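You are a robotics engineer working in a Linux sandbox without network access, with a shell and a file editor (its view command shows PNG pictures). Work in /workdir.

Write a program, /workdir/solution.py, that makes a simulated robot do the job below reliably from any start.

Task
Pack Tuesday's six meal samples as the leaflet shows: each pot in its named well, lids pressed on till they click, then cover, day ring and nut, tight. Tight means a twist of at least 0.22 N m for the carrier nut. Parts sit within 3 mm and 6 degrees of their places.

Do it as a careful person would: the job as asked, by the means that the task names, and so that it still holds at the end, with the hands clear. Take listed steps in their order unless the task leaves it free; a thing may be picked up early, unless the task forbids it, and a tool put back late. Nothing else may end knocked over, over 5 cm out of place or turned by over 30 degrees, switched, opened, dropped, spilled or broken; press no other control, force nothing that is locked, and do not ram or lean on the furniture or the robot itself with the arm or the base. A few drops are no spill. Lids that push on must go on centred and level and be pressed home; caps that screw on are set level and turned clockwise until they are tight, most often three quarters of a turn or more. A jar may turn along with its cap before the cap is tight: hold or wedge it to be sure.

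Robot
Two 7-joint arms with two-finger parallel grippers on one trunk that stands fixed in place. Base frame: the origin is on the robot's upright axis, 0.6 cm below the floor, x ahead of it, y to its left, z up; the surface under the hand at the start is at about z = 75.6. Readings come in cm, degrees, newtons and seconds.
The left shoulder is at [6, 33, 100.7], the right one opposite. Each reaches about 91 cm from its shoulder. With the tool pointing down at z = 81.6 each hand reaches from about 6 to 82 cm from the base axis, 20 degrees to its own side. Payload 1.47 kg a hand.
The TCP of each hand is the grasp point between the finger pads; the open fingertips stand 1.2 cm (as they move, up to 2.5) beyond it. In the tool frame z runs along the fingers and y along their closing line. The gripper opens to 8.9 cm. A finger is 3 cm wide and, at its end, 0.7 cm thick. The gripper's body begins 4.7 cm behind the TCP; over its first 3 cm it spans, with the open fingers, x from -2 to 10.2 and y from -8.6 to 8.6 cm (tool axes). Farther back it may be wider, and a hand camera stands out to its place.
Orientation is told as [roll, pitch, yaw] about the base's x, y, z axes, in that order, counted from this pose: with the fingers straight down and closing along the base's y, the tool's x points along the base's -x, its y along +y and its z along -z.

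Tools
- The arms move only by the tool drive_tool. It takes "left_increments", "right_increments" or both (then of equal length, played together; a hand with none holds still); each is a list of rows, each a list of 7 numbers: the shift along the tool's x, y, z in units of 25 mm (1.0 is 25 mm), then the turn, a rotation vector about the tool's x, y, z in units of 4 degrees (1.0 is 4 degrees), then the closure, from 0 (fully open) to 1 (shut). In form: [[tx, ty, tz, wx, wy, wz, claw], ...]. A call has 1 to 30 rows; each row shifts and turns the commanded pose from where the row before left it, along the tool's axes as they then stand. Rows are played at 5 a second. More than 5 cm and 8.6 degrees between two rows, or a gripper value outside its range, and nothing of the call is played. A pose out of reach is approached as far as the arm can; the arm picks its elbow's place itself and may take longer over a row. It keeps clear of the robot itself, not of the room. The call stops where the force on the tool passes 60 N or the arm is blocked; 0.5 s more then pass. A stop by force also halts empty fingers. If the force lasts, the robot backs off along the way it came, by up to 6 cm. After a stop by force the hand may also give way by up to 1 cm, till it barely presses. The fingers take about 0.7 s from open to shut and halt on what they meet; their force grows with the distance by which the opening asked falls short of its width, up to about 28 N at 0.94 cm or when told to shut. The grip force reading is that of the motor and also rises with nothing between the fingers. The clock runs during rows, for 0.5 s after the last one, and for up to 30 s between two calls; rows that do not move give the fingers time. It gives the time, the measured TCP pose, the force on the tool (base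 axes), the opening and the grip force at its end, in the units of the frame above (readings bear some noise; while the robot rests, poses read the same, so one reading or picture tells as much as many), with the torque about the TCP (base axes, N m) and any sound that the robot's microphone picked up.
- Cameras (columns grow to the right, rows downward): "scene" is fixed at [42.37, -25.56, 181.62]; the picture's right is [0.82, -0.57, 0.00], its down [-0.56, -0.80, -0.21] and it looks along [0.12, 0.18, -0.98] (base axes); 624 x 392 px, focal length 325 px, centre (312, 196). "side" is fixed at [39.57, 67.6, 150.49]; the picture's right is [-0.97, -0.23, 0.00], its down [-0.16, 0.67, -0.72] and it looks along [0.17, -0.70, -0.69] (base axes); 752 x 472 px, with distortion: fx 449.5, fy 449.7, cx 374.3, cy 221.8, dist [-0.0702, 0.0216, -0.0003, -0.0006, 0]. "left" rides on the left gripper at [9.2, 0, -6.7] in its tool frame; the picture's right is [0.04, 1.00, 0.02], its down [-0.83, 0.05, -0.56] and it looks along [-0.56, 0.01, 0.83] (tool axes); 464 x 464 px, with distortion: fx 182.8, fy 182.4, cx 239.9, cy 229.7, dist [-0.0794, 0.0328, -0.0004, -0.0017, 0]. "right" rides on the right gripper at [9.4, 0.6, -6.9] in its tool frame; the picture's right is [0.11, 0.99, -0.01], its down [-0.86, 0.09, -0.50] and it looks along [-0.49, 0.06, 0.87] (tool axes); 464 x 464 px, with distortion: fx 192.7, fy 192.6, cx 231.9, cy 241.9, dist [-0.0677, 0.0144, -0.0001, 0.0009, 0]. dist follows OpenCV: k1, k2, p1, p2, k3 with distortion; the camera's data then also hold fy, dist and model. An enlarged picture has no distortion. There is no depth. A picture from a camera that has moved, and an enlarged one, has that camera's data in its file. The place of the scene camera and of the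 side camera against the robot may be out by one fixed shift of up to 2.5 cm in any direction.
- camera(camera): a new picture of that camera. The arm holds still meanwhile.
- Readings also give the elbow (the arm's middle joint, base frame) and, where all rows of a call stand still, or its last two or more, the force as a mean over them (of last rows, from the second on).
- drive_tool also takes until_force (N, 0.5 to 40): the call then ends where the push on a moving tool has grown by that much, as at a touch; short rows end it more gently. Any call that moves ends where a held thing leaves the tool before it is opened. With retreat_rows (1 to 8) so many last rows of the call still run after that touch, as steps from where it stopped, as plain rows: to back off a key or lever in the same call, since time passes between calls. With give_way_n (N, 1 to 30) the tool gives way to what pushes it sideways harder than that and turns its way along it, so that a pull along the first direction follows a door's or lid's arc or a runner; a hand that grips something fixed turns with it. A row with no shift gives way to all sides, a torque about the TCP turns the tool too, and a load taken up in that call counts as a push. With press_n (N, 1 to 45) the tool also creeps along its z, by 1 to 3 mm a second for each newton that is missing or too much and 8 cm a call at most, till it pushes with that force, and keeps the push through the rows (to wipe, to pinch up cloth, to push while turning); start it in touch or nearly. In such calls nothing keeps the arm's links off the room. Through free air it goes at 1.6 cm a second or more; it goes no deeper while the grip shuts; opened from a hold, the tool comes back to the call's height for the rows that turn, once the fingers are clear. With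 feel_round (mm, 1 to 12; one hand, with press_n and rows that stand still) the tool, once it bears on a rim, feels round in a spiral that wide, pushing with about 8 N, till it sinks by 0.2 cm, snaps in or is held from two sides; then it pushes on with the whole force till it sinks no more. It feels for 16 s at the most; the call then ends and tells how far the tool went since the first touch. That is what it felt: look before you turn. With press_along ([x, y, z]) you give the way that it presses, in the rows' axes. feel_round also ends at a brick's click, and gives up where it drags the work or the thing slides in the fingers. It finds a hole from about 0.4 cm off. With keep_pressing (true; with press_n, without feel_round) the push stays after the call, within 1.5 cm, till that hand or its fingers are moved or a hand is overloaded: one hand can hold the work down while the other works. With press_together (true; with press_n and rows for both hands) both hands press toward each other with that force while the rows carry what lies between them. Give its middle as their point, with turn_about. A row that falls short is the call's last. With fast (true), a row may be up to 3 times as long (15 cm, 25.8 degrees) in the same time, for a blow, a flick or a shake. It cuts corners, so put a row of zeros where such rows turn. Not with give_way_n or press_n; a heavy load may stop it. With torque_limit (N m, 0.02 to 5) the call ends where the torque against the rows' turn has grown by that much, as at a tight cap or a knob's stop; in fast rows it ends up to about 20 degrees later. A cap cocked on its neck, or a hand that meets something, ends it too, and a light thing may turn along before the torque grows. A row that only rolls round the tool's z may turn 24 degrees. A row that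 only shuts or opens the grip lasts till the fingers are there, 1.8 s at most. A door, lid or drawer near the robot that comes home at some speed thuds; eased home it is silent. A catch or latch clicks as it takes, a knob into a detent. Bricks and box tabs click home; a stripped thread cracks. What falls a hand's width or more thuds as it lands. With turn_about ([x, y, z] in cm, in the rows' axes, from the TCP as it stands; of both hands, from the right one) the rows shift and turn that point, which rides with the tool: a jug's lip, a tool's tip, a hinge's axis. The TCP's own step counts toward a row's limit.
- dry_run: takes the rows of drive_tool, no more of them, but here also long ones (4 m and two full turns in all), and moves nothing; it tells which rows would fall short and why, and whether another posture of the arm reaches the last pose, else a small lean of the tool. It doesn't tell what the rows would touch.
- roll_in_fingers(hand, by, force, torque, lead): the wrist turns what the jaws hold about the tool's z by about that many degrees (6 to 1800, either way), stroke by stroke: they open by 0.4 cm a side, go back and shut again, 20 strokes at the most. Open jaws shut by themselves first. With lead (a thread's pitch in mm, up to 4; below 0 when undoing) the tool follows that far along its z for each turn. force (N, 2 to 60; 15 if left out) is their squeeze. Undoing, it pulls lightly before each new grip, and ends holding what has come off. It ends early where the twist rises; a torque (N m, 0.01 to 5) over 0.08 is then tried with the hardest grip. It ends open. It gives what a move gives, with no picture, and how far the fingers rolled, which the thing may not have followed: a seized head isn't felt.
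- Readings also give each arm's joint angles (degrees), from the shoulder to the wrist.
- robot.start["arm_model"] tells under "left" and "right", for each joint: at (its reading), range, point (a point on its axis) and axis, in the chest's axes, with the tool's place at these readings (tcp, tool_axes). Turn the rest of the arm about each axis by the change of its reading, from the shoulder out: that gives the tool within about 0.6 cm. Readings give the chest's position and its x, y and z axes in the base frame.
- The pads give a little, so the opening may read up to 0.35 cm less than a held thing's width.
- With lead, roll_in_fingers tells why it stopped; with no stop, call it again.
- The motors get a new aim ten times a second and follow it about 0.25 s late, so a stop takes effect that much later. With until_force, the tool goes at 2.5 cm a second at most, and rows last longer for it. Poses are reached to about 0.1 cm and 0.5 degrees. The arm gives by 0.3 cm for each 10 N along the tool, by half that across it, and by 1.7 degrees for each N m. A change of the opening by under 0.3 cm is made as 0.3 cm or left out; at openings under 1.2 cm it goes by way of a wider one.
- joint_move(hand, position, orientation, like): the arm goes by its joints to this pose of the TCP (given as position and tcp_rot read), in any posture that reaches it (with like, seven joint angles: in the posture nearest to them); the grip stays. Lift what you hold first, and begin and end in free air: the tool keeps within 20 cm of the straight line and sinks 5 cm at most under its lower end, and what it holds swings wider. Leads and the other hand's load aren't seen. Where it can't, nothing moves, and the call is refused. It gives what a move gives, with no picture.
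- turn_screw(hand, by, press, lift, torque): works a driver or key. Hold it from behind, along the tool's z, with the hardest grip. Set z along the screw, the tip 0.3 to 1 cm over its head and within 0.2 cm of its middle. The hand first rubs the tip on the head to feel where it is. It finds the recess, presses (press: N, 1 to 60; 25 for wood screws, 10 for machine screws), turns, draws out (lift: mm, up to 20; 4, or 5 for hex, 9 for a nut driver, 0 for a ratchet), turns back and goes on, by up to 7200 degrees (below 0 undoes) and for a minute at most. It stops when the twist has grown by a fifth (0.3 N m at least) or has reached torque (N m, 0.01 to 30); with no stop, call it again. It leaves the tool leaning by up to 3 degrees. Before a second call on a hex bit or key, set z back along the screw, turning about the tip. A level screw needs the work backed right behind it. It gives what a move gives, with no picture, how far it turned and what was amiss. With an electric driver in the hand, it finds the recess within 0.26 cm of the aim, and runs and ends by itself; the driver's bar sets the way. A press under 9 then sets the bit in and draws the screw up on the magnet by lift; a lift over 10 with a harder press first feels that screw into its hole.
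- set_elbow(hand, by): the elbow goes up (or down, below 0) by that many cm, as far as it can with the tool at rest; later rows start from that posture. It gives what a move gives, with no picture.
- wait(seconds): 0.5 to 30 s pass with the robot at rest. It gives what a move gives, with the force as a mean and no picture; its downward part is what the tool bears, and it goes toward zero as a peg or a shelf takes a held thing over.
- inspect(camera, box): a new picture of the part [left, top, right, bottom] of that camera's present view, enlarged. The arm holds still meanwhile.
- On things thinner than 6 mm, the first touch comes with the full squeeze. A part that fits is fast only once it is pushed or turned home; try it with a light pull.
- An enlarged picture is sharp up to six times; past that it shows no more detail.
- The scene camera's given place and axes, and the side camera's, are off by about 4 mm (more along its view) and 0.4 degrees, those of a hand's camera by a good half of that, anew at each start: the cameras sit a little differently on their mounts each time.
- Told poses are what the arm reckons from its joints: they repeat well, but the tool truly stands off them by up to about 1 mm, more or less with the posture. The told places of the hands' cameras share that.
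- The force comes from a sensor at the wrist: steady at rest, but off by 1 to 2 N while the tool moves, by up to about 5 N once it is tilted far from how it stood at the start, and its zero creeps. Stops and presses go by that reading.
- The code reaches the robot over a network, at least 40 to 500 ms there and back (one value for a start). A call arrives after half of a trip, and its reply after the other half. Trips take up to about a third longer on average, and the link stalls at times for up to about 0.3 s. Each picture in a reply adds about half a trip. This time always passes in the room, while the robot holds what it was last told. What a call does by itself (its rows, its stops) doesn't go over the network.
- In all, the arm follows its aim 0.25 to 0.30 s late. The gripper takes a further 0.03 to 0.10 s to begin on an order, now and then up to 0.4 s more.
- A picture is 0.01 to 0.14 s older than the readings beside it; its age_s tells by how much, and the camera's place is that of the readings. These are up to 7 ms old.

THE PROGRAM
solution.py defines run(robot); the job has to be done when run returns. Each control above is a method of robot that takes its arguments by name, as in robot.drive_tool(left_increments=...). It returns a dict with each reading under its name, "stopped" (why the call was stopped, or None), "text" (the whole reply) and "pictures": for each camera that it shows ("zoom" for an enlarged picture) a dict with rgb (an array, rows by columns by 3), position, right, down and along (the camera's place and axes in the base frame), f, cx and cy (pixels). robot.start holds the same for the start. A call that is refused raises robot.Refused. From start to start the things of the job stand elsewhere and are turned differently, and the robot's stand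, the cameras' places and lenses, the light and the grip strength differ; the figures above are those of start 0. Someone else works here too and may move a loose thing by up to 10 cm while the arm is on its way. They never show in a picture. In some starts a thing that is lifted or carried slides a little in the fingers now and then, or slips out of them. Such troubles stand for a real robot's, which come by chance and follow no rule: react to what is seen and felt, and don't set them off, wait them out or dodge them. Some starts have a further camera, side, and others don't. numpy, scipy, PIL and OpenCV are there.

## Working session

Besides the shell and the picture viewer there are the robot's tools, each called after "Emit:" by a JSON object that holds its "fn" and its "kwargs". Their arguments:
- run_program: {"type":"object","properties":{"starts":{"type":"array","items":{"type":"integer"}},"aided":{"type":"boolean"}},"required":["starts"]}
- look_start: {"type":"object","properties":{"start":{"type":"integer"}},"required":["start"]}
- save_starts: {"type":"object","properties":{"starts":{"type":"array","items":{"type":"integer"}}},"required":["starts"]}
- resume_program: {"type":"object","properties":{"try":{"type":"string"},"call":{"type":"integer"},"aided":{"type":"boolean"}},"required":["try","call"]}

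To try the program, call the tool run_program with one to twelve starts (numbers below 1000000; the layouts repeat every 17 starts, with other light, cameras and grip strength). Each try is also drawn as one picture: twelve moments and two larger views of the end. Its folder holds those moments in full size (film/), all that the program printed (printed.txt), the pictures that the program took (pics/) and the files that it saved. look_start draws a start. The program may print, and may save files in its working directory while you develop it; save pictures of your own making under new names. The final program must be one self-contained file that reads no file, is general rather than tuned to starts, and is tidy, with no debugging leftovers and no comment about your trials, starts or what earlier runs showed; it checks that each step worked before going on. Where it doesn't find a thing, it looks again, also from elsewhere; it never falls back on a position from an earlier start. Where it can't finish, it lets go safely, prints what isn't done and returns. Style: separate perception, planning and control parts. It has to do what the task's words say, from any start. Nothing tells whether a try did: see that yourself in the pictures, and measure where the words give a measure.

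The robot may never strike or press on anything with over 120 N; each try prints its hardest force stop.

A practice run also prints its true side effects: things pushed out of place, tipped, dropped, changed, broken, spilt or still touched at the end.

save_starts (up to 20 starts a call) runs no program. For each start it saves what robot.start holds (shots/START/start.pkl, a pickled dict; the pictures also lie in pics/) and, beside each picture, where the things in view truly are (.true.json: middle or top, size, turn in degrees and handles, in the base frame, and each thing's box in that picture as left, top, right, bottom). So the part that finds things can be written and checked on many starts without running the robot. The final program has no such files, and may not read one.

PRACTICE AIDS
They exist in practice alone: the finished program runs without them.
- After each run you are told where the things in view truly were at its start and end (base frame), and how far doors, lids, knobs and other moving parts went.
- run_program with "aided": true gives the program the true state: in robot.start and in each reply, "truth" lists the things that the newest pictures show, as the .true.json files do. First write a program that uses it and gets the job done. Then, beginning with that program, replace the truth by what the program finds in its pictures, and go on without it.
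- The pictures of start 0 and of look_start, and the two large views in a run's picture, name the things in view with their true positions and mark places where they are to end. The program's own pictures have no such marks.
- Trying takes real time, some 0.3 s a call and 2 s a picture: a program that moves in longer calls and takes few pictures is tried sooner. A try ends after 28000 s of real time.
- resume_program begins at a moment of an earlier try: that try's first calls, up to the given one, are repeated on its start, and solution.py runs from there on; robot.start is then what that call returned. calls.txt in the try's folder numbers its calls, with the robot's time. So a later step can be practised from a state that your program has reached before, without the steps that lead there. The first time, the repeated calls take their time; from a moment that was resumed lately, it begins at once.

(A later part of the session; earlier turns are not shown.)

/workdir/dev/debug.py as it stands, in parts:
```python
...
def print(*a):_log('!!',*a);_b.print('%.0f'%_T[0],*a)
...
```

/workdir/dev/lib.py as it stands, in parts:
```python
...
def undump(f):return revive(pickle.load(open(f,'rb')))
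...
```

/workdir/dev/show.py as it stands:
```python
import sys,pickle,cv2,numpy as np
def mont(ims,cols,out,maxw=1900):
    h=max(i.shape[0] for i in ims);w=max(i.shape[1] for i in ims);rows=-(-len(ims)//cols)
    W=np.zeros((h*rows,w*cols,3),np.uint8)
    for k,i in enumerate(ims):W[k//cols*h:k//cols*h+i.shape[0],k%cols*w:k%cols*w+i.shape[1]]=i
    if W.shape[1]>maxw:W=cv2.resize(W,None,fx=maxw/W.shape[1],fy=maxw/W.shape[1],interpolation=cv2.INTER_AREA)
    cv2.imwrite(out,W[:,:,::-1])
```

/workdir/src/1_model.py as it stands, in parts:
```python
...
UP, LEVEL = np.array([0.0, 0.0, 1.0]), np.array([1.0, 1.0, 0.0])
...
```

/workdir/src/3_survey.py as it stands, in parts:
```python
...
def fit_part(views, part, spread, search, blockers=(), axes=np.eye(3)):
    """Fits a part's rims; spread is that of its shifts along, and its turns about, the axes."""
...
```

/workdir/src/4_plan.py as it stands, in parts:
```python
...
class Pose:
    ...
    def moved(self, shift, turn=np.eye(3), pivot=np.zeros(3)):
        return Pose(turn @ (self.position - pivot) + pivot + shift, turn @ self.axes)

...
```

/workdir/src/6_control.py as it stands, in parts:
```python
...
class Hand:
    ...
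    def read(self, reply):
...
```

```bash
cd /workdir && cat src/8_job.py
```

```text
# ======================================================================================
# The job
# ======================================================================================

@dataclass(frozen=True)
class Step:
    """A part's way into the carrier; heights are nominal and count from the top of the plate."""
    name: str
    part: str
    pot: str      # the pot whose well it goes to, or "" for the post
    entry: float  # the height of its underside at which it begins to fit in
    seat: float   # and that at which it comes to rest by itself

    def goal(self, scene):
        carrier = scene.carrier
        foot = carrier.well(self.pot) if self.pot else carrier.centre
        return Part(self.part, kind_of(self.part), carrier.scale, foot + self.seat * carrier.scale * UP)


STEPS = (*(Step(pot, pot, pot, Carrier.WELL_HEIGHT, 0.0) for pot in POTS),
         *(Step(lid_step(pot), "lid", pot, 5.9, 4.88) for pot in POTS),
         Step("cover", "cover", "", Carrier.ROD_TOP, Carrier.SHOULDER),
         Step("day ring", "Tuesday ring", "", Carrier.ROD_TOP, 8.37),
         Step("nut", "nut", "", Carrier.ROD_TOP, 10.3))
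SPARE_PARTS = ("Monday ring", "Wednesday ring")
WORK_AREA = np.array([55.0, 5.0, 76.8])  # about where the carrier is sought at first
LID_HOME, LID_FORCE, LID_PEAKS = 4.7, 28.0, (35, 41, 47, 52)
NUT_HOME, NUT_PITCH, HOLDING_FORCE = 9.67, 0.125, 12.0
NUT_TWISTS = (0.38, 0.33, 0.28)  # N m; the lesser ones serve where the pads slip first
ATTEMPTS = (70, 70, 130, 30, 190, 100, 250)  # the wrists' favoured spin in each attempt at a step


class Packer:
    """Does the job with both hands, and keeps its belief about the scene up to date."""

    def __init__(self, robot):
        self.robot = robot
        self.hands = [Hand(robot, "left"), Hand(robot, "right")]
        self.arms = [hand.arm for hand in self.hands]
        self.scene = None
        self.calibrated = self.surveyed = False
        self.nut_twist = None  # N m, once the nut is tight

    def hand_of(self, arm):
        return self.hands[self.arms.index(arm)]

    def other(self, hand):
        return self.hands[1 - self.hands.index(hand)]

    # ---- moving about ----

    def go(self, hand, pose):
        """Takes the hand to a pose in free air, clear of the scene and of the other hand."""
        carrier, other = self.scene.carrier, self.other(hand)
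        if hand.held is None:
            later = hand_outline(hand.opening)
        else:
            later = hand_outline(hand.width, hand.held.moved(-0.8 * hand.held.grip_depth * hand.pose.axes[2]))
        outline = np.vstack([hand_outline(hand.width, hand.held), later])
        solids = [*self.scene.obstacles(), *hand_space(other.pose, other.width)]
        over_pots = carrier.table + 6.5 * carrier.scale + 1.6
        hand.travel(hand.arm.route(hand.pose, pose, outline, solids, over_pots))

    def rest(self, hand):
        if not hand.at_rest:
            self.go(hand, hand.arm.rest)
            if abs(hand.joints[2]) > 30:
                hand.take_rest_posture()

    def go_alone(self, hand, pose):
        self.rest(self.other(hand))
        self.go(hand, pose)

    def dip(self, hand, pose):
        """Feels its way straight down to a pose beside the post; gives the way back up."""
        rise = max(self.scene.carrier.on_post(Carrier.ROD_TOP)[2] + 4.0 - pose.position[2], 0.0)
        self.go_alone(hand, pose.raised(rise))
        if not hand.feel(pose, 5.0, 0.2):
            hand.shift(rise * UP)
            raise Setback(f"the {hand.side} hand met something above the carrier")
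        return rise * UP

    def viewpoint(self, hand, target, spin, tilt, distance):
        """A pose in free air to look at the target from; each new attempt looks from another side."""
        outline, solids = hand_outline(FULL_OPENING), [*self.scene.obstacles(), hand.arm.other_at_rest]
        spin += abs(hand.arm.favoured_spin - ATTEMPTS[0]) / 4
        poses = [hand.viewpoint(target, spin, tilt, distance).moved(np.array([-back, 0, back / 2]))
                 for back in range(0, 16, 2)]
        return poses[clearances(poses, outline, solids, 2.5).argmax()]

    def view(self, hand, target, radius, spin, tilt, distance):
        """Takes the hand's camera to a viewpoint and looks at the target."""
        hand.opening = FULL_OPENING
        self.go_alone(hand, self.viewpoint(hand, target, spin, tilt, distance))
        return hand.look(target, radius)

    def view_wells(self, hand, spin):
        """A close view of the empty carrier."""
        centre = self.scene.carrier.centre
        hand.opening = FULL_OPENING
        way_up = self.dip(hand, self.viewpoint(hand, centre, spin, 0, 16))
        view = hand.look(centre, 11)
        hand.shift(way_up)
        return view

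    # ---- finding things ----

    def first_sight(self):
        """A rough place of the carrier, from whichever camera shows it."""
        def pictures():
            yield from (hand.lens for hand in self.hands)
            yield self.robot.camera(camera="scene")["pictures"]["scene"]
            for across, hand in itertools.product((10, 28), self.hands):
                hand.travel([hand.arm.pose_at(np.array([42, across * hand.arm.sign, 112.0]), 35)])
                picture = self.robot.camera(camera=hand.side)["pictures"][hand.side]
                hand.travel([hand.arm.rest])
                yield picture

        for picture in pictures():
            if carrier := sight_carrier(View(picture), WORK_AREA, 34):
                return carrier
        raise Setback("no camera shows the carrier")

    def circle_carrier(self, hand):
        """Three views of the empty carrier from different sides, and what they make of it."""
        views, sightings = [], []
        for radius, spin, tilt, distance in ((20, 100, 0, 38), (13, 160, -10, 27), (12.5, 35, 22, 28)):
            middle = self.scene.carrier.centre
            views.append(self.view(hand, middle, radius, spin, tilt, distance))
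            sightings.append(sight_carrier(views[-1], middle, radius + 5))
            if sightings[-1] is None:
                raise Setback(f"the {hand.side} camera doesn't show the carrier")
            self.scene.carrier = sightings[0]
        self.scene.carrier = triangulate_carrier(views, sightings)
        return views

    def touch_plate(self, hand):
        """The height of the carrier's plate, felt on the floor of a well."""
        carrier = self.scene.carrier
        poses = [fingertips_at(hand.arm, well, spin, np.zeros(3))
                 for well in carrier.wells() for spin in range(20, 341, 10)]
        cost, pose = best_pose(hand.arm, poses, hand_outline(0.0) + [0, 0, 0, 1.0],
                               [self.scene.cart.shelf(), *carrier.post()], 5.0)
        if cost == np.inf:
            raise Setback("no well is in reach")
        hand.set_fingers(0.0)
        way_up = self.dip(hand, pose.raised(3.0))
        if not hand.touch(pose.raised(-2.5)):
            raise Setback("the fingers didn't meet the carrier's plate")
        height = hand.pose.position[2] - tip_length(0.0)
        hand.shift(way_up + 3.0 * UP)
        return height

    def calibrate(self):
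        """Measures the empty carrier and, by it, how each hand's camera sits on its mount."""
        for hand in self.hands:
            hand.take_rest_posture()
        carrier = self.first_sight()
        self.scene = Scene(carrier, Cart(carrier.on_post(-Carrier.PLATE_HEIGHT) - [24, 0, 0], 0.0))
        height, all_views, carriers = None, [], []
        for hand in sorted(self.hands, key=lambda hand: level_distance(hand.arm.shoulder, carrier.centre)):
            views = self.circle_carrier(hand)
            height = height or self.touch_plate(hand)
            self.scene.carrier = at_height(self.scene.carrier, views[0], height)
            views += [self.view_wells(hand, spin) for spin in (40, 120)]
            self.scene.carrier, fit = calibrate_camera(views, self.scene.carrier)
            carriers.append(self.scene.carrier)
            if (fit.support < 0.78 or np.abs(fit.values[-6:]).max() > 1.2
                    or level_distance(carriers[0].centre, carriers[-1].centre) > 0.6):
                raise Setback("the views of the carrier don't agree")
            hand.mount_error = fit.values[-6:]
            all_views += [view.corrected(hand.mount_error) for view in views]
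        carrier = replace(carriers[-1], scale=np.mean([carrier.scale for carrier in carriers]))
        self.scene.carrier = replace(carrier, names=name_wells(all_views, carrier))
        self.calibrated = True

    def survey(self):
        """Finds the carrier, the trays and every standing part anew; gives its views of the cart."""
        hands = sorted(self.hands, key=lambda hand: hand.at_rest)
        views = []
        for hand, spin in itertools.product(hands, (80, 140)):
            views.append(self.view(hand, self.scene.carrier.centre, 22, spin, 0, 40))
            if found := find_assembly(views[-1], replace(self.scene, loose=[])):
                self.scene = replace(found, loose=self.scene.loose)
                break
        else:
            raise Setback("the carrier isn't to be seen")

        carrier, trays, fronts, backs = self.scene.carrier, [], [], []
        for hand in hands:
            def beside(x, y, z=0.0):
                return carrier.on_post(-Carrier.PLATE_HEIGHT) + [x, y * hand.arm.sign, z]

            backs.append(self.view(hand, beside(15, 17, 9), 18, 25, 35, 38))
            fronts.append(self.view(hand, beside(-14, 10), 22, 80, 0, 36))
            above = [self.view(hand, beside(-1, 26), 25, spin, 0, 41) for spin in (135, 45)]
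            score, tray = find_tray([*above, fronts[-1]], beside(0, 26), carrier.scale)
            trays += [tray] if score > 0.35 else []
            views += above
        cart = find_cart(fronts, backs, carrier, trays)
        self.scene = replace(self.scene, cart=cart, trays=trays, loose=[])
        wanted = [step.part for step in STEPS if step.name not in self.scene.packed]
        views += fronts + backs
        find_parts(views, self.scene, [*wanted, *SPARE_PARTS])
        self.surveyed = True
        return views

    def track_carrier(self, view, blockers=()):
        """Brings the belief about the carrier in line with a close view.

        Gives the small upward shift with which this view shows everything.
        """
        scene, fit = fit_assembly([view], self.scene, 0.6, blockers)
        if fit.support < CLEAR_ASSEMBLY:
            raise Setback("the carrier isn't where it was")
        self.scene = scene
        return fit.values[2] * UP

    # ---- handling parts ----

    def pick(self, hand, transfer):
        """Looks at the part from just above it, grips it and lifts it."""
        part, rise = transfer.part, hover_height(transfer.part)
        hand.opening = min(part.grip_width + 2 * FINGER_GAP, FULL_OPENING)
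        self.go_alone(hand, transfer.pick.raised(rise))
        view = hand.look([part.base, part.top], part.radius + 1.0)
        seen, fit = find_loose(view, part, [solid.shrunk(0.2) for solid in self.scene.things([part])])
        if fit.support < CLEAR_FIT or level_distance(seen.middle, part.middle) > 0.8:
            raise Setback(f"the {part.name} isn't where it was")
        grasp = transfer.pick.moved(seen.base - part.base, seen.axes @ part.axes.T, part.base)
        if not (hand.feel(grasp.raised(rise - 1.5)) and hand.feel(grasp, 5.0, 0.25)):
            raise Setback(f"the fingers met something on their way down to the {part.name}")
        hand.grip(seen)
        self.scene.loose.remove(part)
        hand.shift(rise * UP)

    def check_grasp(self, hand, view):
        """Measures how the held part sits in the fingers now."""
        seen, fit = find_held(view, hand.load, hand.pose.axes)
        if fit.support < CLEAR_FIT:
            raise Setback(f"the {seen.name} doesn't sit in the fingers as it did")
        hand.held = hand.pose.to_tool(seen)
        return seen

    def lower(self, hand, goal, depth):
        """Lowers the held part onto its goal till it touches, slowly over the last `depth` cm."""
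        pose = aligned(hand.pose, hand.held, goal)
        if hand.feel(pose.raised(depth + 0.6), 6.0):
            hand.feel(pose.raised(-0.25), 6.0, 0.25, by=pose.raised(depth + 0.3))

    def ease_in(self, hand, goal, depth):
        """Feels for the way in, if the held part has caught; tells whether it is far enough in to let go."""
        enough = max(0.35, depth - 1.2)
        if enough <= hand.height_over(goal) < depth + 0.45:
            hand.feel(hand.pose.raised(-hand.height_over(goal) - 0.25), 7.0, 0.2)
        if enough <= hand.height_over(goal) < depth + 0.45:
            hand.feel_round()
        return hand.height_over(goal) < enough

    def release(self, hand):
        """Takes the push off the held part, lets it go and rises clear of it."""
        part = hand.load
        if hand.force[2] > 3:
            hand.shift(0.06 * (hand.force[2] - 1.5) * UP)
        hand.let_go()
        hand.shift(hover_height(part) * UP)

    def set_down(self, hand, goal, place):
        """Stands the held part on a free place."""
        self.go(hand, place.raised(3.0))
        self.check_grasp(hand, hand.look([hand.load.base, hand.load.top], goal.radius + 1.0))
        self.lower(hand, goal, 0.2)
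        if hand.height_over(goal) > 0.8:
            raise Setback(f"something lies where the {goal.name} was to be set down")
        self.release(hand)
        self.scene.loose.append(goal)

    def insert(self, hand, step, place, rise):
        """Puts the held part into the carrier, looking at both just before."""
        depth = (step.entry - step.seat) * self.scene.carrier.scale
        self.go(hand, place.raised(rise))
        for _ in range(3):
            goal = step.goal(self.scene)
            view = hand.look([hand.load.top, goal.base + 5 * hand.facing], goal.radius + 2.5)
            self.track_carrier(view, self.check_grasp(hand, view).solids())
            self.lower(hand, step.goal(self.scene), depth)
            if self.ease_in(hand, goal, depth):
                self.release(hand)
                return
            hand.shift((rise - hand.height_over(goal) + 0.4) * UP)
        raise Setback(f"the {step.part} doesn't go into its seat")

    def check_seat(self, hand, step):
        """Tells whether the part is at its seat; it counts as packed only if it sits right."""
        goal = step.goal(self.scene)
        view = hand.look([goal.top, goal.base + 5 * hand.facing], goal.radius + 3.0)
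        offset = self.track_carrier(view, goal.solids())
        goal = step.goal(self.scene)
        cores = [solid.shrunk(0.2) for solid in self.scene.things()]
        _, seated_fit = fit_part([view], goal.moved(offset), SEATED, 0.3, cores)
        askew, askew_fit = fit_part([view], goal.moved(offset), UNSETTLED, 0.8, cores)
        if seated_fit.support > max(CLEAR_FIT, askew_fit.support - 0.12):
            self.scene.packed[step.name] = goal
        elif askew_fit.support > CLEAR_FIT:
            self.scene.loose.append(askew)
        return max(seated_fit.support, askew_fit.support) > CLEAR_FIT

    def look_at_seat(self, step):
        """Goes to see whether the step's part is at its seat."""
        goal = step.goal(self.scene)
        if not (transfer := plan_direct(self.scene, self.arms, goal, goal, hover_height(goal))):
            return False
        hand = self.hand_of(transfer.arm)
        hand.opening = FULL_OPENING
        self.go_alone(hand, transfer.place.raised(hover_height(goal) + 4))
        return self.check_seat(hand, step)

    def seek_missing(self, step, views):
        """A part that doesn't stand on the cart may have been left in its seat, or have fallen."""
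        needed = sum(later.part == step.part and later.name not in self.scene.packed for later in STEPS)
        found = [part for part in self.scene.loose if part.name == step.part]
        doubtful = [part for part in found if part.clarity < SURE_SIGHT]
        if step.name in self.scene.packed or len(found) - len(doubtful) >= needed:
            return
        sure = [part for part in self.scene.loose if part not in doubtful]
        if self.look_at_seat(step):
            self.scene.loose = [part for part in self.scene.loose if part not in doubtful]
        elif fallen := find_fallen(views, replace(self.scene, loose=sure), step.part):
            apart = [part for part in doubtful if level_distance(part.middle, fallen.middle) > part.radius]
            self.scene.loose = [*sure, fallen, *apart[:needed - 1]]

    def bring(self, step):
        """One carry towards the step's seat."""
        goal = step.goal(self.scene)
        parts = sorted((part for part in self.scene.loose if part.name == step.part),
                       key=lambda part: level_distance(part.base, goal.base))
        if not parts:
            raise Setback(f"the {step.part} isn't to be seen")
        rise = (step.entry - step.seat) * goal.scale + max(2.0, goal.grip_depth + 0.3)
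        transfer = plan_transfer(self.scene, self.arms, parts, goal, rise)
        hand = self.hand_of(transfer.arm)
        self.pick(hand, transfer)
        if transfer.goal is goal:
            self.insert(hand, step, transfer.place, rise)
            if not self.check_seat(hand, step):
                raise Setback(f"the {step.part} isn't at its seat")
        else:
            self.set_down(hand, transfer.goal, transfer.place)

    def draw_carrier_near(self):
        """Slides the carrier by its post, if it has been pushed to where the hands can't work on it."""
        carrier, shift = self.scene.carrier, plan_carrier_shift(self.scene)
        knob = Part("post", "nut", carrier.scale, carrier.on_post(NUT_HOME))
        if shift is None or not (transfer := plan_direct(self.scene, self.arms, knob, knob, 3.5)):
            return
        hand = self.hand_of(transfer.arm)
        opening = hand.opening = knob.grip_width + 2 * FINGER_GAP
        self.go_alone(hand, transfer.pick.raised(3.5))
        self.track_carrier(hand.look(knob.base, 9.0))
        if not hand.feel(transfer.pick.moved(self.scene.carrier.centre - carrier.centre)):
            raise Setback("the fingers met something on their way down to the post")
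        hand.set_fingers(0.0)
        start = hand.pose.position
        hand.feel(hand.pose.moved(shift), 15.0, 0.3)
        self.scene = self.scene.with_carrier_moved((hand.pose.position - start) * LEVEL, 0.0)
        hand.set_fingers(opening)
        hand.shift(3.5 * UP)
        self.track_carrier(hand.look(knob.base + shift, 9.0))

    def lids_home(self):
        """Whether as many lids have clicked as are on the pots."""
        lids = sum(part.kind == "lid" for part in self.scene.packed.values())
        return sum(hand.clicks for hand in self.hands) >= lids

    def press_lid(self, step):
        """Pushes on the lid's middle, harder and harder, until it clicks."""
        lid = self.scene.packed[step.name]
        hands = sorted(self.hands, key=lambda hand: level_distance(hand.pose.position, lid.base))
        arm, pose = plan_press(self.scene, [hand.arm for hand in hands], lid.top, hands[0].pose)
        hand = self.hand_of(arm)
        hand.opening = 0.0
        self.go_alone(hand, pose.raised(1.8))
        hand.set_fingers(0.0)
        self.track_carrier(hand.look(lid.top + 5 * hand.facing, 7.0))
        if not hand.touch(pose.raised(-1.1)):
            raise Setback(f"the fingers didn't meet the {step.name}")
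        hand.press(LID_FORCE, LID_PEAKS, self.lids_home)
        if not self.lids_home():
            del self.scene.packed[step.name]
            raise Setback(f"the {step.name} didn't click")
        lid = self.scene.packed[step.name]
        self.scene.packed[step.name] = lid.moved((LID_HOME - step.seat) * lid.scale * UP)

    def hold_carrier(self, hand, pose):
        """Bears down on the carrier's plate, so that the carrier can't turn along with the nut."""
        if hand.feel(pose.raised(0.5)):
            hand.touch(pose.raised(-1.0))
        if np.linalg.norm(hand.pose.position - pose.position) > 0.85:
            raise Setback("the fingers didn't come to rest on the carrier's plate")
        hand.push_down(HOLDING_FORCE)

    def tighten_nut(self):
        """Screws the nut down with one hand while the other holds the carrier."""
        nut = self.scene.packed["nut"]
        opening = nut.grip_width + 1.4
        position = grasp_pose(nut, 0, 0, 0.55).position
        plan = plan_screwing(self.scene, self.arms, position, opening)
        turner, holder = self.hand_of(plan.turner), self.hand_of(plan.holder)
        above = plan.turner.pose_at(position, np.mean(plan.spins)).raised(3.5)

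        def nut_shift():
            self.sight_nut(turner)
            return self.scene.packed["nut"].base - nut.base

        turner.opening, holder.opening = opening, 0.0
        self.go_alone(turner, above)
        if self.nut_twist is None:
            self.go(holder, plan.hold.moved(nut_shift() * LEVEL - 7 * plan.hold.axes[:, 2]))
            self.hold_carrier(holder, plan.hold.moved(nut_shift() * LEVEL))
            start = plan.turner.pose_at(position + nut_shift(), plan.spins[0])
            turner.travel([start.raised(3.0)])
            if not (turner.feel(start.raised(1.8)) and turner.feel(start, 5.0, 0.25)):
                raise Setback("the fingers met something on their way down to the nut")
            self.nut_twist = self.screw(turner, holder, abs(plan.spins[1] - plan.spins[0]), opening)
            turner.shift(3.5 * UP)
            turner.travel([above])
            holder.back_off(8.0)
            self.rest(holder)
        gap = self.sight_nut(turner)
        if gap > 0.3 or self.nut_twist is None:
            self.nut_twist = None
            raise Setback(f"the nut isn't tight; it stands {gap:.1f} cm above the day ring")

    def sight_nut(self, hand):
        """Finds the nut on its thread from above, and gives its gap to the day ring."""
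        view = hand.look(self.scene.packed["nut"].base, 9.0)
        offset = self.track_carrier(view, hand_solids(self.other(hand).pose, self.other(hand).width))
        nut, fit = fit_part([view], self.scene.packed["nut"], ON_THREAD, 0.6)
        if fit.support < CLEAR_FIT:
            del self.scene.packed["nut"]
            raise Setback("the nut isn't on the post")
        self.scene.packed["nut"] = nut
        return (nut.base - offset - self.scene.carrier.on_post(NUT_HOME))[2]

    def screw(self, turner, holder, sweep, opening):
        """Runs the nut down stroke by stroke, then tightens it; gives the twist that it took, or None."""
        lead = -NUT_PITCH * self.scene.carrier.scale * sweep / 360 * UP
        first_spin, lowest = turner.arm.spin(turner.pose), turner.pose.position[2] - 0.7
        for _ in range(int(9 * 360 / sweep)):
            turner.set_fingers(0.0)
            yielding = 0.01 * turner.force * LEVEL
            free = turner.roll(sweep, 8.0, yielding + lead * (turner.pose.position[2] > lowest),
                               torque_limit=0.09)
            yielding = 0.01 * turner.force * LEVEL
            turner.set_fingers(opening)
            turner.roll(-abs(turner.arm.spin(turner.pose) - first_spin), 8.0, yielding)
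            if not free:
                break
        holder.push_down(HOLDING_FORCE)  # a stop takes the push off both hands
        for wanted in NUT_TWISTS:
            reached = turner.twist(wanted, 39)
            turner.set_fingers(opening)
            if reached >= wanted:
                return reached
            turner.roll(-abs(turner.arm.spin(turner.pose) - first_spin), 8.0)
        return None

    # ---- the order of things ----

    def do(self, step):
        """Takes one step, from whatever state an earlier attempt has left."""
        if not self.surveyed:
            self.make_safe()
            if not self.calibrated:
                self.calibrate()
            self.seek_missing(step, self.survey())
            self.draw_carrier_near()
        for _ in range(5):
            if step.name not in self.scene.packed:
                self.bring(step)
        if step.name not in self.scene.packed:
            raise Setback(f"the {step.part} doesn't stay in its seat")
        if step.part == "lid":
            self.press_lid(step)
        if step.part == "nut":
            self.tighten_nut()
        if not self.lids_home():
            raise Setback("a lid has come loose")

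    def make_safe(self):
        """Empties the hands and draws them back from what they touch."""
        for hand in self.hands:
            if hand.held is not None:
                try:
                    self.set_down(hand, *plan_set_down(self.scene, hand.arm, hand.pose, hand.held))
                except Setback as setback:
                    print(f"Setback in setting down: {setback}.")
            if hand.held is not None:
                hand.feel(hand.pose.raised(self.scene.carrier.table - hand.pose.position[2]))
            if hand.width > hand.opening + 0.3:
                hand.let_go()
            if self.scene and hand.pose.position[2] < self.scene.carrier.table + 15:
                hand.back_off(4.0)

    def attempt(self, action, *arguments):
        """Tries an action, looking at everything anew after each setback; tells whether it worked."""
        for spin in ATTEMPTS:
            for arm in self.arms:
                arm.favoured_spin = spin
            try:
                action(*arguments)
                return True
            except (Setback, self.robot.Refused, ValueError) as setback:  # a fit with no data: ValueError
                print(f"Setback: {setback}.")
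                self.surveyed = False
        return False

    def withdraw(self):
        self.make_safe()
        for hand in self.hands if self.scene else ():
            self.rest(hand)

    def pack(self, steps):
        """Takes the steps in their order, and gives those that are left undone."""
        undone = list(steps)
        while undone and self.attempt(self.do, undone[0]):
            undone.pop(0)
        self.attempt(self.withdraw)
        return undone


def run(robot):
    packer = Packer(robot)
    if undone := packer.pack(STEPS):
        print("Not done: " + ", ".join(step.name for step in undone))
    else:
        print(f"All is packed, every lid clicked and the nut took {packer.nut_twist:.2f} N m.")
```

```bash
cd /workdir && grep -n "ON_THREAD\|NUT_HOME\|CLEAR_FIT" src/*.py; sed -n '/^def fit_part/,/^def /p' src/*.py; ls runs/036_start170000 | grep -i "nut\|seat"; cat dev/lib.py
```

```text
src/3_survey.py:120:ON_THREAD = [0.08, 0.08, 0.4, 0.01, 0.01, 0.01]
src/3_survey.py:123:CLEAR_FIT, CLEAR_ASSEMBLY = 0.58, 0.5  # the supports from which on a fit is believed
src/3_survey.py:230:    return max((guess for guess in found if guess.clarity > CLEAR_FIT), key=lambda guess: guess.clarity,
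src/8_job.py:28:NUT_HOME, NUT_PITCH, HOLDING_FORCE = 9.67, 0.125, 12.0
src/8_job.py:228:        if fit.support < CLEAR_FIT or level_distance(seen.middle, part.middle) > 0.8:
src/8_job.py:240:        if fit.support < CLEAR_FIT:
src/8_job.py:302:        if seated_fit.support > max(CLEAR_FIT, askew_fit.support - 0.12):
src/8_job.py:304:        elif askew_fit.support > CLEAR_FIT:
src/8_job.py:306:        return max(seated_fit.support, askew_fit.support) > CLEAR_FIT
src/8_job.py:353:        knob = Part("post", "nut", carrier.scale, carrier.on_post(NUT_HOME))
src/8_job.py:438:        nut, fit = fit_part([view], self.scene.packed["nut"], ON_THREAD, 0.6)
src/8_job.py:439:        if fit.support < CLEAR_FIT:
src/8_job.py:443:        return (nut.base - offset - self.scene.carrier.on_post(NUT_HOME))[2]
def fit_part(views, part, spread, search, blockers=(), axes=np.eye(3)):
    """Fits a part's rims; spread is that of its shifts along, and its turns about, the axes."""
    def varied(values):
        return part.moved(axes @ values[:3], rotation(axes @ values[3:]), part.middle)

    fits = [fit_rims(views, lambda values: varied(values).rims(), spread, reach, blockers)
            for reach in {0.2, search}]
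    fit = max(fits, key=lambda fit: fit.support)
    return varied(fit.values), fit


# How far a part may be from where it is thought to be: shifts along and turns about x, y, z.
STANDING = [0.5, 0.5, 0.02, 0.01, 0.01, 0.01]
SEATED = [0.1, 0.1, 0.05, 0.01, 0.01, 0.01]
ON_THREAD = [0.08, 0.08, 0.4, 0.01, 0.01, 0.01]
IN_HAND = [0.3, 0.05, 0.3, 0.5, 3.0, 0.5]  # in tool axes
UNSETTLED = [0.5, 0.5, 0.5, 5.0, 5.0, 5.0]
CLEAR_FIT, CLEAR_ASSEMBLY = 0.58, 0.5  # the supports from which on a fit is believed
SURE_SIGHT = 0.54  # a part that seems to stand, but less clearly than this, may have fallen over


def find_loose(view, part, blockers):
074_check_seat.jpg
074_check_seat.pkl
074_check_seat_free.jpg
074_check_seat_free.pkl
087_check_seat.jpg
087_check_seat.pkl
087_check_seat_free.jpg
087_check_seat_free.pkl
102_check_seat.jpg
102_check_seat.pkl
102_check_seat_free.jpg
102_check_seat_free.pkl
144_check_seat.jpg
144_check_seat.pkl
144_check_seat_free.jpg
144_check_seat_free.pkl
159_check_seat.jpg
159_check_seat.pkl
159_check_seat_free.jpg
159_check_seat_free.pkl
174_check_seat.jpg
174_check_seat.pkl
174_check_seat_free.jpg
174_check_seat_free.pkl
187_check_seat.jpg
187_check_seat.pkl
187_check_seat_free.jpg
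187_check_seat_free.pkl
209_check_seat.jpg
209_check_seat.pkl
209_check_seat_free.jpg
209_check_seat_free.pkl
233_check_seat.jpg
233_check_seat.pkl
233_check_seat_free.jpg
233_check_seat_free.pkl
257_check_seat.jpg
257_check_seat.pkl
257_check_seat_free.jpg
257_check_seat_free.pkl
278_check_seat.jpg
278_check_seat.pkl
278_check_seat_free.jpg
278_check_seat_free.pkl
301_check_seat.jpg
301_check_seat.pkl
301_check_seat_free.jpg
301_check_seat_free.pkl
325_check_seat.jpg
325_check_seat.pkl
325_check_seat_free.jpg
325_check_seat_free.pkl
340_check_seat.jpg
340_check_seat.pkl
340_check_seat_free.jpg
340_check_seat_free.pkl
353_check_seat.jpg
353_check_seat.pkl
353_check_seat_free.jpg
353_check_seat_free.pkl
355_sight_nut.jpg
355_sight_nut.pkl
357_sight_nut.jpg
357_sight_nut.pkl
363_sight_nut.jpg
363_sight_nut.pkl
441_sight_nut.jpg
441_sight_nut.pkl
463_check_seat.jpg
463_check_seat.pkl
463_check_seat_free.jpg
463_check_seat_free.pkl
465_sight_nut.jpg
465_sight_nut.pkl
import glob,pickle,json,os,sys,time
for _f in sorted(glob.glob('/workdir/src/[0-9]_*.py')): exec(compile(open(_f).read(),_f,'exec'),globals())
sys.path.insert(0,"/workdir/dev")
from show import mont
np.set_printoptions(suppress=True,precision=2,linewidth=200)
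def overlay(v,samples,blockers=(),im=None,z=1,col=(0,255,255)):
    if im is None: im=cv2.resize(v.picture['rgb'],None,fx=z,fy=z,interpolation=cv2.INTER_CUBIC)
    for u in v.project(samples[visible_rims(v,samples,blockers),:3]): cv2.circle(im,(int(u[0]*z),int(u[1]*z)),1,col,-1)
    return im
def load9(s):
    d=pickle.load(open(f'/workdir/runs/009_start{s}/data.pkl','rb'));T=d['start']['truth'];ct=[t for t in T if t['name']=='sample carrier'][0]
    c=Carrier(**d['cal']['left'][0]);c.centre[2]=ct['foot_top_z'][0]+1.22*c.scale;V={};R=[]
    for side in('left','right'):
        mk=lambda tag,e:[View(x['pic'],e,hand_solids(Pose(x['p'],x['R']),x['w'])) for x in d['D'] if x['tag']==tag and x['side']==side]
        c,f=fit_carrier(mk('carrier',np.zeros(6)),c,[1,1,.01,3,.04],.8,mount_spread=[.25]*6);R.append((c,f))
        for tag in('carrier','tray','shelf'):V[tag,side]=mk(tag,f.values[5:])
    return c,V,T,R
S9=[17,18,19,20,21,22,24,26,27,28,29,30]
def revive(o):
    if isinstance(o,(list,tuple)):return type(o)(map(revive,o))
    if isinstance(o,dict):
        d={k:revive(v) for k,v in o.items() if k!='_cls'}
        if '_cls' not in o:return d
        x=object.__new__(globals()[o['_cls']]);x.__dict__.update(d)
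        if o['_cls']=='View':x.blurred={}
        return x
    return o
def undump(f):return revive(pickle.load(open(f,'rb')))
def loadpic(f):
    d=json.load(open(f.replace('.png','.json')));d={k:(np.array(v) if isinstance(v,list) else v) for k,v in d.items()}
    d['rgb']=cv2.imread(f)[:,:,::-1].copy();return d
```

```bash
cd /workdir && cat dev/build.sh && cat dev/debug*.py 2>/dev/null | head -120; ls dev
```

```text
cd /workdir; cat src/[0-9]_*.py > solution.py; for f in "$@"; do cat dev/$f.py >> solution.py; done; python -m pyflakes solution.py 2>/dev/null | grep -v redefinition; python -c "import ast;ast.parse(open('solution.py').read())"


# ---------------- development logging only ----------------
import sys as _sys, pickle as _pk, time as _time, builtins as _b
_LOG=open('log.txt','w',buffering=1);_N=[0];_T=[0];_CALL=[0]
np.set_printoptions(suppress=True,precision=2,linewidth=250)
def _log(*a):_b.print('%3d %5.0f'%(_CALL[0],_T[0]),*a,file=_LOG)
def print(*a):_log('!!',*a);_b.print('%.0f'%_T[0],*a)
def _who(n=2):
    f=_sys._getframe(n);o=[]
    while f and len(o)<3:
        if not f.f_code.co_name.startswith(('_','<')) and f.f_code.co_name not in('play','go','go_alone'):o.append(f.f_code.co_name)
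        f=f.f_back
    return '<'.join(o[:2])
_read=Hand.read
def _r(s,r):
    _read(s,r);_T[0]=r.get('t',0)
    extra=[l[:110] for l in r.get('text','').split('\n') if not l.startswith(('left_','right_','chest','t:')) and 'joints allow' not in l]
    _log(s.side[0],_who(),s.pose.position,'F',s.force,'Tz',s.torque[2],'w',s.width,'q',s.joints.astype(int),*extra[:3])
Hand.read=_r
def _draw(name,views,samples,blockers):
    ims=[]
    for v in views[:4]:
        im=np.ascontiguousarray(v.picture['rgb'][:,:,::-1])
        for u in v.project(samples[visible_rims(v,samples,blockers),:3]):cv2.circle(im,(int(u[0]),int(u[1])),1,(255,255,0),-1)
        ims.append(im)
    cv2.imwrite(name+'.jpg',np.hstack(ims))
def _plain(o):
    if isinstance(o,(list,tuple)):return type(o)(map(_plain,o))
    if isinstance(o,dict):return {k:_plain(v) for k,v in o.items() if k!='blurred'}
    if type(o).__name__ in('View','Part','Scene','Carrier','Cart','Tray','Cylinder','Box','Pose'):return dict(_cls=type(o).__name__,**_plain(vars(o)))
    return o
def _dump(name,*a):_pk.dump(_plain(a),open(name+'.pkl','wb'))
_fp=fit_part
def fit_part(views,part,spread,search,blockers=(),axes=np.eye(3)):
    p,f=_fp(views,part,spread,search,blockers,axes);w=_sys._getframe(1).f_code.co_name
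    if w in('check_seat','sight_nut'):
        n='%03d_%s%s'%(_CALL[0],w,'_free' if spread is UNSETTLED else '');_draw(n,views,p.rims(),blockers);_dump(n,views,part,spread,search,blockers,axes)
        _log('FIT',w,part.name,f.values,'sup %.2f'%f.support,f.count,p.base)
    return p,f
_fh=find_held
def find_held(view,part,axes):
    p,f=_fh(view,part,axes);n='%03d_held'%_CALL[0];_draw(n,[view],p.rims(),());_dump(n,view,part,axes)
    _log('FIT held',part.name,(p.middle-part.middle)@axes,'turn %.1f'%angle_between(p.axis,part.axis),'sup %.2f'%f.support,f.count);return p,f
_fl=find_loose
def find_loose(view,part,bl):
    p,f=_fl(view,part,bl);n='%03d_loose'%_CALL[0];_draw(n,[view],p.rims(),bl);_dump(n,view,part,bl)
    _log('FIT pick',part.name,p.middle-part.middle,'lean %.1f'%angle_between(p.axis,UP),'sup %.2f'%f.support,f.count,p.base);return p,f
_ff=find_fallen
def find_fallen(*a):
    p=_ff(*a);_log('FALLEN',a[2],p and (p.middle,round(angle_between(p.axis,UP)),round(p.clarity,2)));return p
_fa=fit_assembly
def fit_assembly(views,scene,search,blockers=()):
    s,f=_fa(views,scene,search,blockers);n='%03d_asm'%_CALL[0]
    _draw(n,views,np.vstack([s.carrier.rims(),*(p.rims() for p in s.packed.values())]),[*blockers,*(x.shrunk(.2) for x in s.part_solids())]);_dump(n,views,scene,search,blockers)
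    _log('ASM',_who(),f.values,'sup %.2f'%f.support,f.count,s.carrier.centre,'%.1f'%s.carrier.yaw);return s,f
_cc=calibrate_camera
def calibrate_camera(*a):
    _dump('%03d_cal'%_CALL[0],*a);c,f=_cc(*a);_log('CAL',c.centre,'%.1f %.3f'%(c.yaw,c.scale),f.values[-6:],'sup %.2f'%f.support);return c,f
_fps=find_parts
def find_parts(views,scene,names):
    _dump('%03d_survey'%_CALL[0],views,scene,names);r=_fps(views,scene,names)
    _pk.dump(list(_TR.values()),open('%03d_truth.pkl'%_CALL[0],'wb'))
    for t in _TR.values():
        if t.get('tilt',0)>3:_log('TRUE',t['name'],t['centre'],'tilt',t['tilt'])
    _TR.clear()
    _log('SURVEY k %.3f'%scene.carrier.scale,scene.carrier.centre,scene.cart.front,scene.cart.yaw,len(scene.trays),len(scene.loose),'of',len(names),[(p.name,*p.base[:2].round(1).tolist()) for p in scene.loose]);return r
_pt=plan_transfer
def plan_transfer(scene,arms,parts,goal,rise):
    t=_pt(scene,arms,parts,goal,rise);_log('PLAN',goal.name,t.arm.side,'cost %.1f tilt %.0f spins %.0f %.0f'%(t.cost,angle_between(t.pick.axes[:,2],-UP),t.arm.spin(t.pick),t.arm.spin(t.place)),t.part.base,t.goal.base,t.goal is goal);return t
class _Count:
    def __init__(s,r):s.r=r;s.start=r.start;s.Refused=r.Refused
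    def __getattr__(s,n):
        def f(**k):
            _CALL[0]+=1;return getattr(s.r,n)(**k)
        return f
_do=Packer.do
def _d(s,step):
    _log('STEP',step.name)
    if s.scene:_dump('%03d_state'%_CALL[0],s.scene,[h.mount_error for h in s.hands],[h.opening for h in s.hands],step.name)
    return _do(s,step)
Packer.do=_d
_run=run
def run(robot):_run(_Count(robot))
_look=Hand.look
_TR={}
_cg=_Count.__getattr__
def _g(s,n):
    f=_cg(s,n)
    def h(**k):
        r=f(**k)
        for t in (r.get('truth') or []):
            if n=='inspect' and _sys._getframe(2).f_code.co_name=='view':_TR[t['name'],*t['centre']]=t
        return r
    return h
_Count.__getattr__=_g
E
L.sh
_e.py
_res.py
arm2.py
base.py
build.sh
d1.py
d2.py
d3.py
d4.py
d5.py
d6.py
d7.py
d8.py
debug.py
e1.py
e2.py
e3.py
e4.py
e5.py
ed.py
f1.py
f2.py
fitlib.py
g1.py
lib.py
lint.py
mont.py
nut.py
o1.py
p1.py
pp.sh
resume.py
scenes.pkl
show.py
sim.py
stats.py
t1.py
t10.py
t11.py
t12.py
t13.py
t14.py
t15.py
t16.py
t17.py
t18.py
t19.py
t2.py
t3.py
t4.py
t5.py
t6.py
t7.py
t8.py
t9.py
truthlist.py
v1.py
x1.py
x2.py
x3.py
x4.py
x5.py
```

```bash
cd /workdir && cat > dev/t_nut.py <<'E'
exec(open('/workdir/dev/lib.py').read())
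for f in sorted(glob.glob('runs/036_start*/*_sight_nut.pkl')):
    views,part,spread,search,blockers,axes=undump(f)
    out=[]
    for dz in (0.3,0,-0.3,-0.6):
        n,fit=fit_part(views,part.moved(dz*UP),spread,search,blockers)
        out.append(f"{fit.support:.2f}@{n.base[2]-part.base[2]:+.2f}")
    print(f[9:],f"k={part.scale:.2f}",*out)
E
time python dev/t_nut.py
```

```text
start119012/348_sight_nut.pkl k=0.88 0.92@-0.01 0.92@-0.01 0.92@-0.02 0.92@-0.02
start119012/350_sight_nut.pkl k=0.88 0.92@+0.02 0.92@+0.02 0.92@+0.02 0.92@+0.01
start119012/356_sight_nut.pkl k=0.88 0.91@-0.01 0.91@-0.01 0.91@-0.02 0.92@-0.02
start119012/419_sight_nut.pkl k=0.88 0.94@-0.57 0.94@-0.57 0.94@-0.58 0.94@-0.58
start170000/355_sight_nut.pkl k=1.00 0.86@+0.19 0.85@+0.19 0.85@+0.19 0.32@-0.42
start170000/357_sight_nut.pkl k=1.00 0.83@+0.00 0.83@+0.00 0.83@-0.00 0.83@-0.00
start170000/363_sight_nut.pkl k=1.00 0.87@-0.01 0.87@-0.01 0.87@-0.02 0.87@-0.02
start170000/441_sight_nut.pkl k=1.00 0.35@+0.55 0.34@+0.34 0.83@-0.89 0.83@-0.89
start170000/465_sight_nut.pkl k=1.00 0.27@+0.54 0.81@-0.69 0.81@-0.70 0.81@-0.70
start17015/336_sight_nut.pkl k=0.88 0.88@-0.08 0.88@-0.08 0.88@-0.09 0.88@-0.09
start17015/339_sight_nut.pkl k=0.88 0.86@+0.02 0.86@+0.02 0.86@+0.02 0.86@+0.01
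start17015/345_sight_nut.pkl k=0.88 0.83@+0.01 0.83@+0.01 0.83@+0.00 0.84@+0.00
start17015/414_sight_nut.pkl k=0.88 0.87@-0.60 0.87@-0.60 0.86@-0.61 0.86@-0.61
start340001/342_sight_nut.pkl k=0.92 0.87@+0.12 0.87@+0.12 0.87@+0.11 0.87@+0.11
start340001/344_sight_nut.pkl k=0.92 0.87@-0.03 0.87@-0.04 0.87@-0.04 0.87@-0.05
start340001/350_sight_nut.pkl k=0.92 0.86@+0.04 0.86@+0.04 0.86@+0.04 0.86@+0.03
start340001/434_sight_nut.pkl k=0.92 0.30@+0.50 0.87@-0.69 0.87@-0.70 0.87@-0.70
start34009/317_sight_nut.pkl k=0.98 0.84@+0.03 0.84@+0.02 0.84@+0.01 0.83@+0.01
start34009/319_sight_nut.pkl k=0.98 0.84@-0.04 0.84@-0.04 0.84@-0.04 0.83@-0.05
start34009/325_sight_nut.pkl k=0.98 0.84@-0.02 0.84@-0.02 0.83@-0.03 0.83@-0.04
start34009/389_sight_nut.pkl k=0.98 0.35@+0.63 0.78@-0.68 0.78@-0.68 0.77@-0.69
start510006/351_sight_nut.pkl k=1.02 0.93@+0.20 0.93@+0.19 0.93@+0.19 0.93@+0.19
start510006/353_sight_nut.pkl k=1.02 0.91@-0.02 0.91@-0.02 0.91@-0.03 0.91@-0.03
start510006/358_sight_nut.pkl k=1.02 0.90@-0.00 0.89@-0.00 0.89@-0.01 0.90@-0.01
start510006/428_sight_nut.pkl k=1.02 0.25@+0.47 0.90@-0.85 0.89@-0.86 0.89@-0.85
start680007/328_sight_nut.pkl k=1.02 0.81@-0.01 0.81@-0.01 0.81@-0.02 0.81@-0.02
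start680007/330_sight_nut.pkl k=1.02 0.79@-0.03 0.78@-0.03 0.79@-0.03 0.77@-0.04
start680007/336_sight_nut.pkl k=1.02 0.83@+0.02 0.82@+0.01 0.82@+0.00 0.82@-0.00
start680007/401_sight_nut.pkl k=1.02 0.31@+0.68 0.76@-0.74 0.76@-0.74 0.76@-0.74
start68004/336_sight_nut.pkl k=1.00 0.90@+0.15 0.89@+0.15 0.89@+0.14 0.89@+0.14
start68004/338_sight_nut.pkl k=1.00 0.88@-0.07 0.88@-0.07 0.88@-0.08 0.88@-0.08
start68004/344_sight_nut.pkl k=1.00 0.87@+0.01 0.88@+0.01 0.88@+0.00 0.89@-0.00
start68004/410_sight_nut.pkl k=1.00 0.35@+0.58 0.86@-0.72 0.86@-0.73 0.86@-0.74
start85001/321_sight_nut.pkl k=0.92 0.84@+0.08 0.84@+0.08 0.84@+0.08 0.84@+0.07
start85001/323_sight_nut.pkl k=0.92 0.83@+0.01 0.83@+0.00 0.83@+0.00 0.83@-0.00
start85001/329_sight_nut.pkl k=0.92 0.83@-0.01 0.83@-0.02 0.83@-0.02 0.83@-0.02
start85001/414_sight_nut.pkl k=0.92 0.29@+0.41 0.82@-0.69 0.82@-0.70 0.81@-0.70
start850012/332_sight_nut.pkl k=0.88 0.89@-0.04 0.88@-0.05 0.88@-0.05 0.88@-0.05
start850012/334_sight_nut.pkl k=0.88 0.91@-0.01 0.91@-0.01 0.91@-0.02 0.91@-0.02
start850012/340_sight_nut.pkl k=0.88 0.90@-0.00 0.90@-0.01 0.90@-0.01 0.89@-0.01
start850012/402_sight_nut.pkl k=0.88 0.89@-0.59 0.89@-0.59 0.89@-0.60 0.90@-0.60
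real	0m4.279s
user	0m3.850s
sys	0m0.201s
```

```bash
cd /workdir && sed -n 100,160p src/3_survey.py; grep -n "ROD_TOP\b" src/1_model.py; sed -n '/^def fit_assembly/,/^def /p' src/3_survey.py
```

```text
def face_colour(views, part, blockers):
    radius, height = part.scale * np.array(part.shape.face)
    spots = np.vstack([share * radius * heading(np.arange(0, 360, 20.0)) for share in (0.45, 0.6, 0.75)])
    return mean_colour(views, part.base + (spots + height * UP) @ part.axes.T, blockers)


def fit_part(views, part, spread, search, blockers=(), axes=np.eye(3)):
    """Fits a part's rims; spread is that of its shifts along, and its turns about, the axes."""
    def varied(values):
        return part.moved(axes @ values[:3], rotation(axes @ values[3:]), part.middle)

    fits = [fit_rims(views, lambda values: varied(values).rims(), spread, reach, blockers)
            for reach in {0.2, search}]
    fit = max(fits, key=lambda fit: fit.support)
    return varied(fit.values), fit


# How far a part may be from where it is thought to be: shifts along and turns about x, y, z.
STANDING = [0.5, 0.5, 0.02, 0.01, 0.01, 0.01]
SEATED = [0.1, 0.1, 0.05, 0.01, 0.01, 0.01]
ON_THREAD = [0.08, 0.08, 0.4, 0.01, 0.01, 0.01]
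IN_HAND = [0.3, 0.05, 0.3, 0.5, 3.0, 0.5]  # in tool axes
UNSETTLED = [0.5, 0.5, 0.5, 5.0, 5.0, 5.0]
CLEAR_FIT, CLEAR_ASSEMBLY = 0.58, 0.5  # the supports from which on a fit is believed
SURE_SIGHT = 0.54  # a part that seems to stand, but less clearly than this, may have fallen over


def find_loose(view, part, blockers):
    """Fits a part from close by; it keeps its height and its lean unless the view clearly says otherwise."""
    kept, freed = (fit_part([view], part, spread, 0.6, blockers) for spread in (STANDING, UNSETTLED))
    leans = np.linalg.norm(freed[0].axis - part.axis) * part.radius > 0.33
    return freed if freed[1].support > kept[1].support + (0.1 if leans else 0.2) else kept


def find_held(view, part, axes):
    """Fits a part that may have slid or swung between the fingers of a tool with these axes."""
    kept = fit_part([view], part, IN_HAND, 0.5, axes=axes)
    options = [(kept[1].support + 0.08, kept)]
    for turn, tries in ((0, 5), (-7, 2), (7, 2), (-15, 1), (15, 1)):
        swung = part.moved(0, rotation(turn * axes[:, 1]), part.middle)
        shifts = grid(np.arange(-1.5, 1.6, 0.1), [0], np.arange(-0.3, part.grip_depth + 0.2, 0.1)) @ axes.T
        scores = rim_scores([view], swung.rims(), shifts)
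        for _ in range(tries):
            shift = shifts[scores.argmax()]
            scores[np.linalg.norm(shifts - shift, axis=1) < 0.35] = 0
            slid, fit = fit_part([view], swung.moved(shift), IN_HAND, 0.2, axes=axes)
            if fit.count > 0.6 * kept[1].count:
                options.append((fit.support - angle_between(slid.axis, part.axis) / 150, (slid, fit)))
    return max(options, key=lambda option: option[0])[1]


def circle_places(views, middle, reach, radius, blockers=()):
    """Where the views agree on a level circle of this radius, the clearest first."""
    maps = [TopView(view, middle, reach, blockers) for view in views]
    scores, shares = zip(*(top.circles(radius) for top in maps))
    score = sum(ndimage.maximum_filter(one, 3) for one in scores) / np.maximum(sum(shares), 1.5)
    score = cv2.GaussianBlur(score, (0, 0), 0.7)
    peaks = (score == ndimage.maximum_filter(score, 11)) & (score > 0.25)
    return maps[0].points[peaks][np.argsort(-score[peaks])]


218:    POST_RADIUS, SHOULDER, ROD_RADIUS, ROD_TOP = 0.92, 6.47, 0.4, 11.32
243:                Cylinder(self.centre, UP, self.ROD_RADIUS * k, self.ROD_TOP * k)]
def fit_assembly(views, scene, search, blockers=()):
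    """The scene with the carrier, and all that is packed in it, where the views show them."""
    carrier = scene.carrier
    parts = [part for step, part in scene.packed.items()
             if lid_step(step) not in scene.packed and part.kind not in ("ring", "nut")]
    plate = [(Carrier.PLATE_RADIUS * carrier.scale, 0.0, FAR)]
    samples = np.vstack([carrier.rims(), rim_samples(carrier.centre, np.eye(3), plate, 120),
                         *(part.rims() for part in parts)])

    def model(values):
        turned = (samples[:, :9] - np.r_[carrier.centre, np.zeros(6)]).reshape(-1, 3)
        turned = (turned @ rotation(values[3] * UP).T).reshape(-1, 9)
        return np.column_stack([turned[:, :3] + carrier.centre + values[:3], turned[:, 3:], samples[:, 9]])

    cores = [solid.shrunk(0.2) for solid in scene.part_solids()]
    fit = fit_rims(views, model, [0.5, 0.5, 0.1, 3], search, [*blockers, *carrier.post(), *cores])
    return scene.with_carrier_moved(np.r_[fit.values[:2], 0], fit.values[3]), fit


def find_assembly(view, scene):
```

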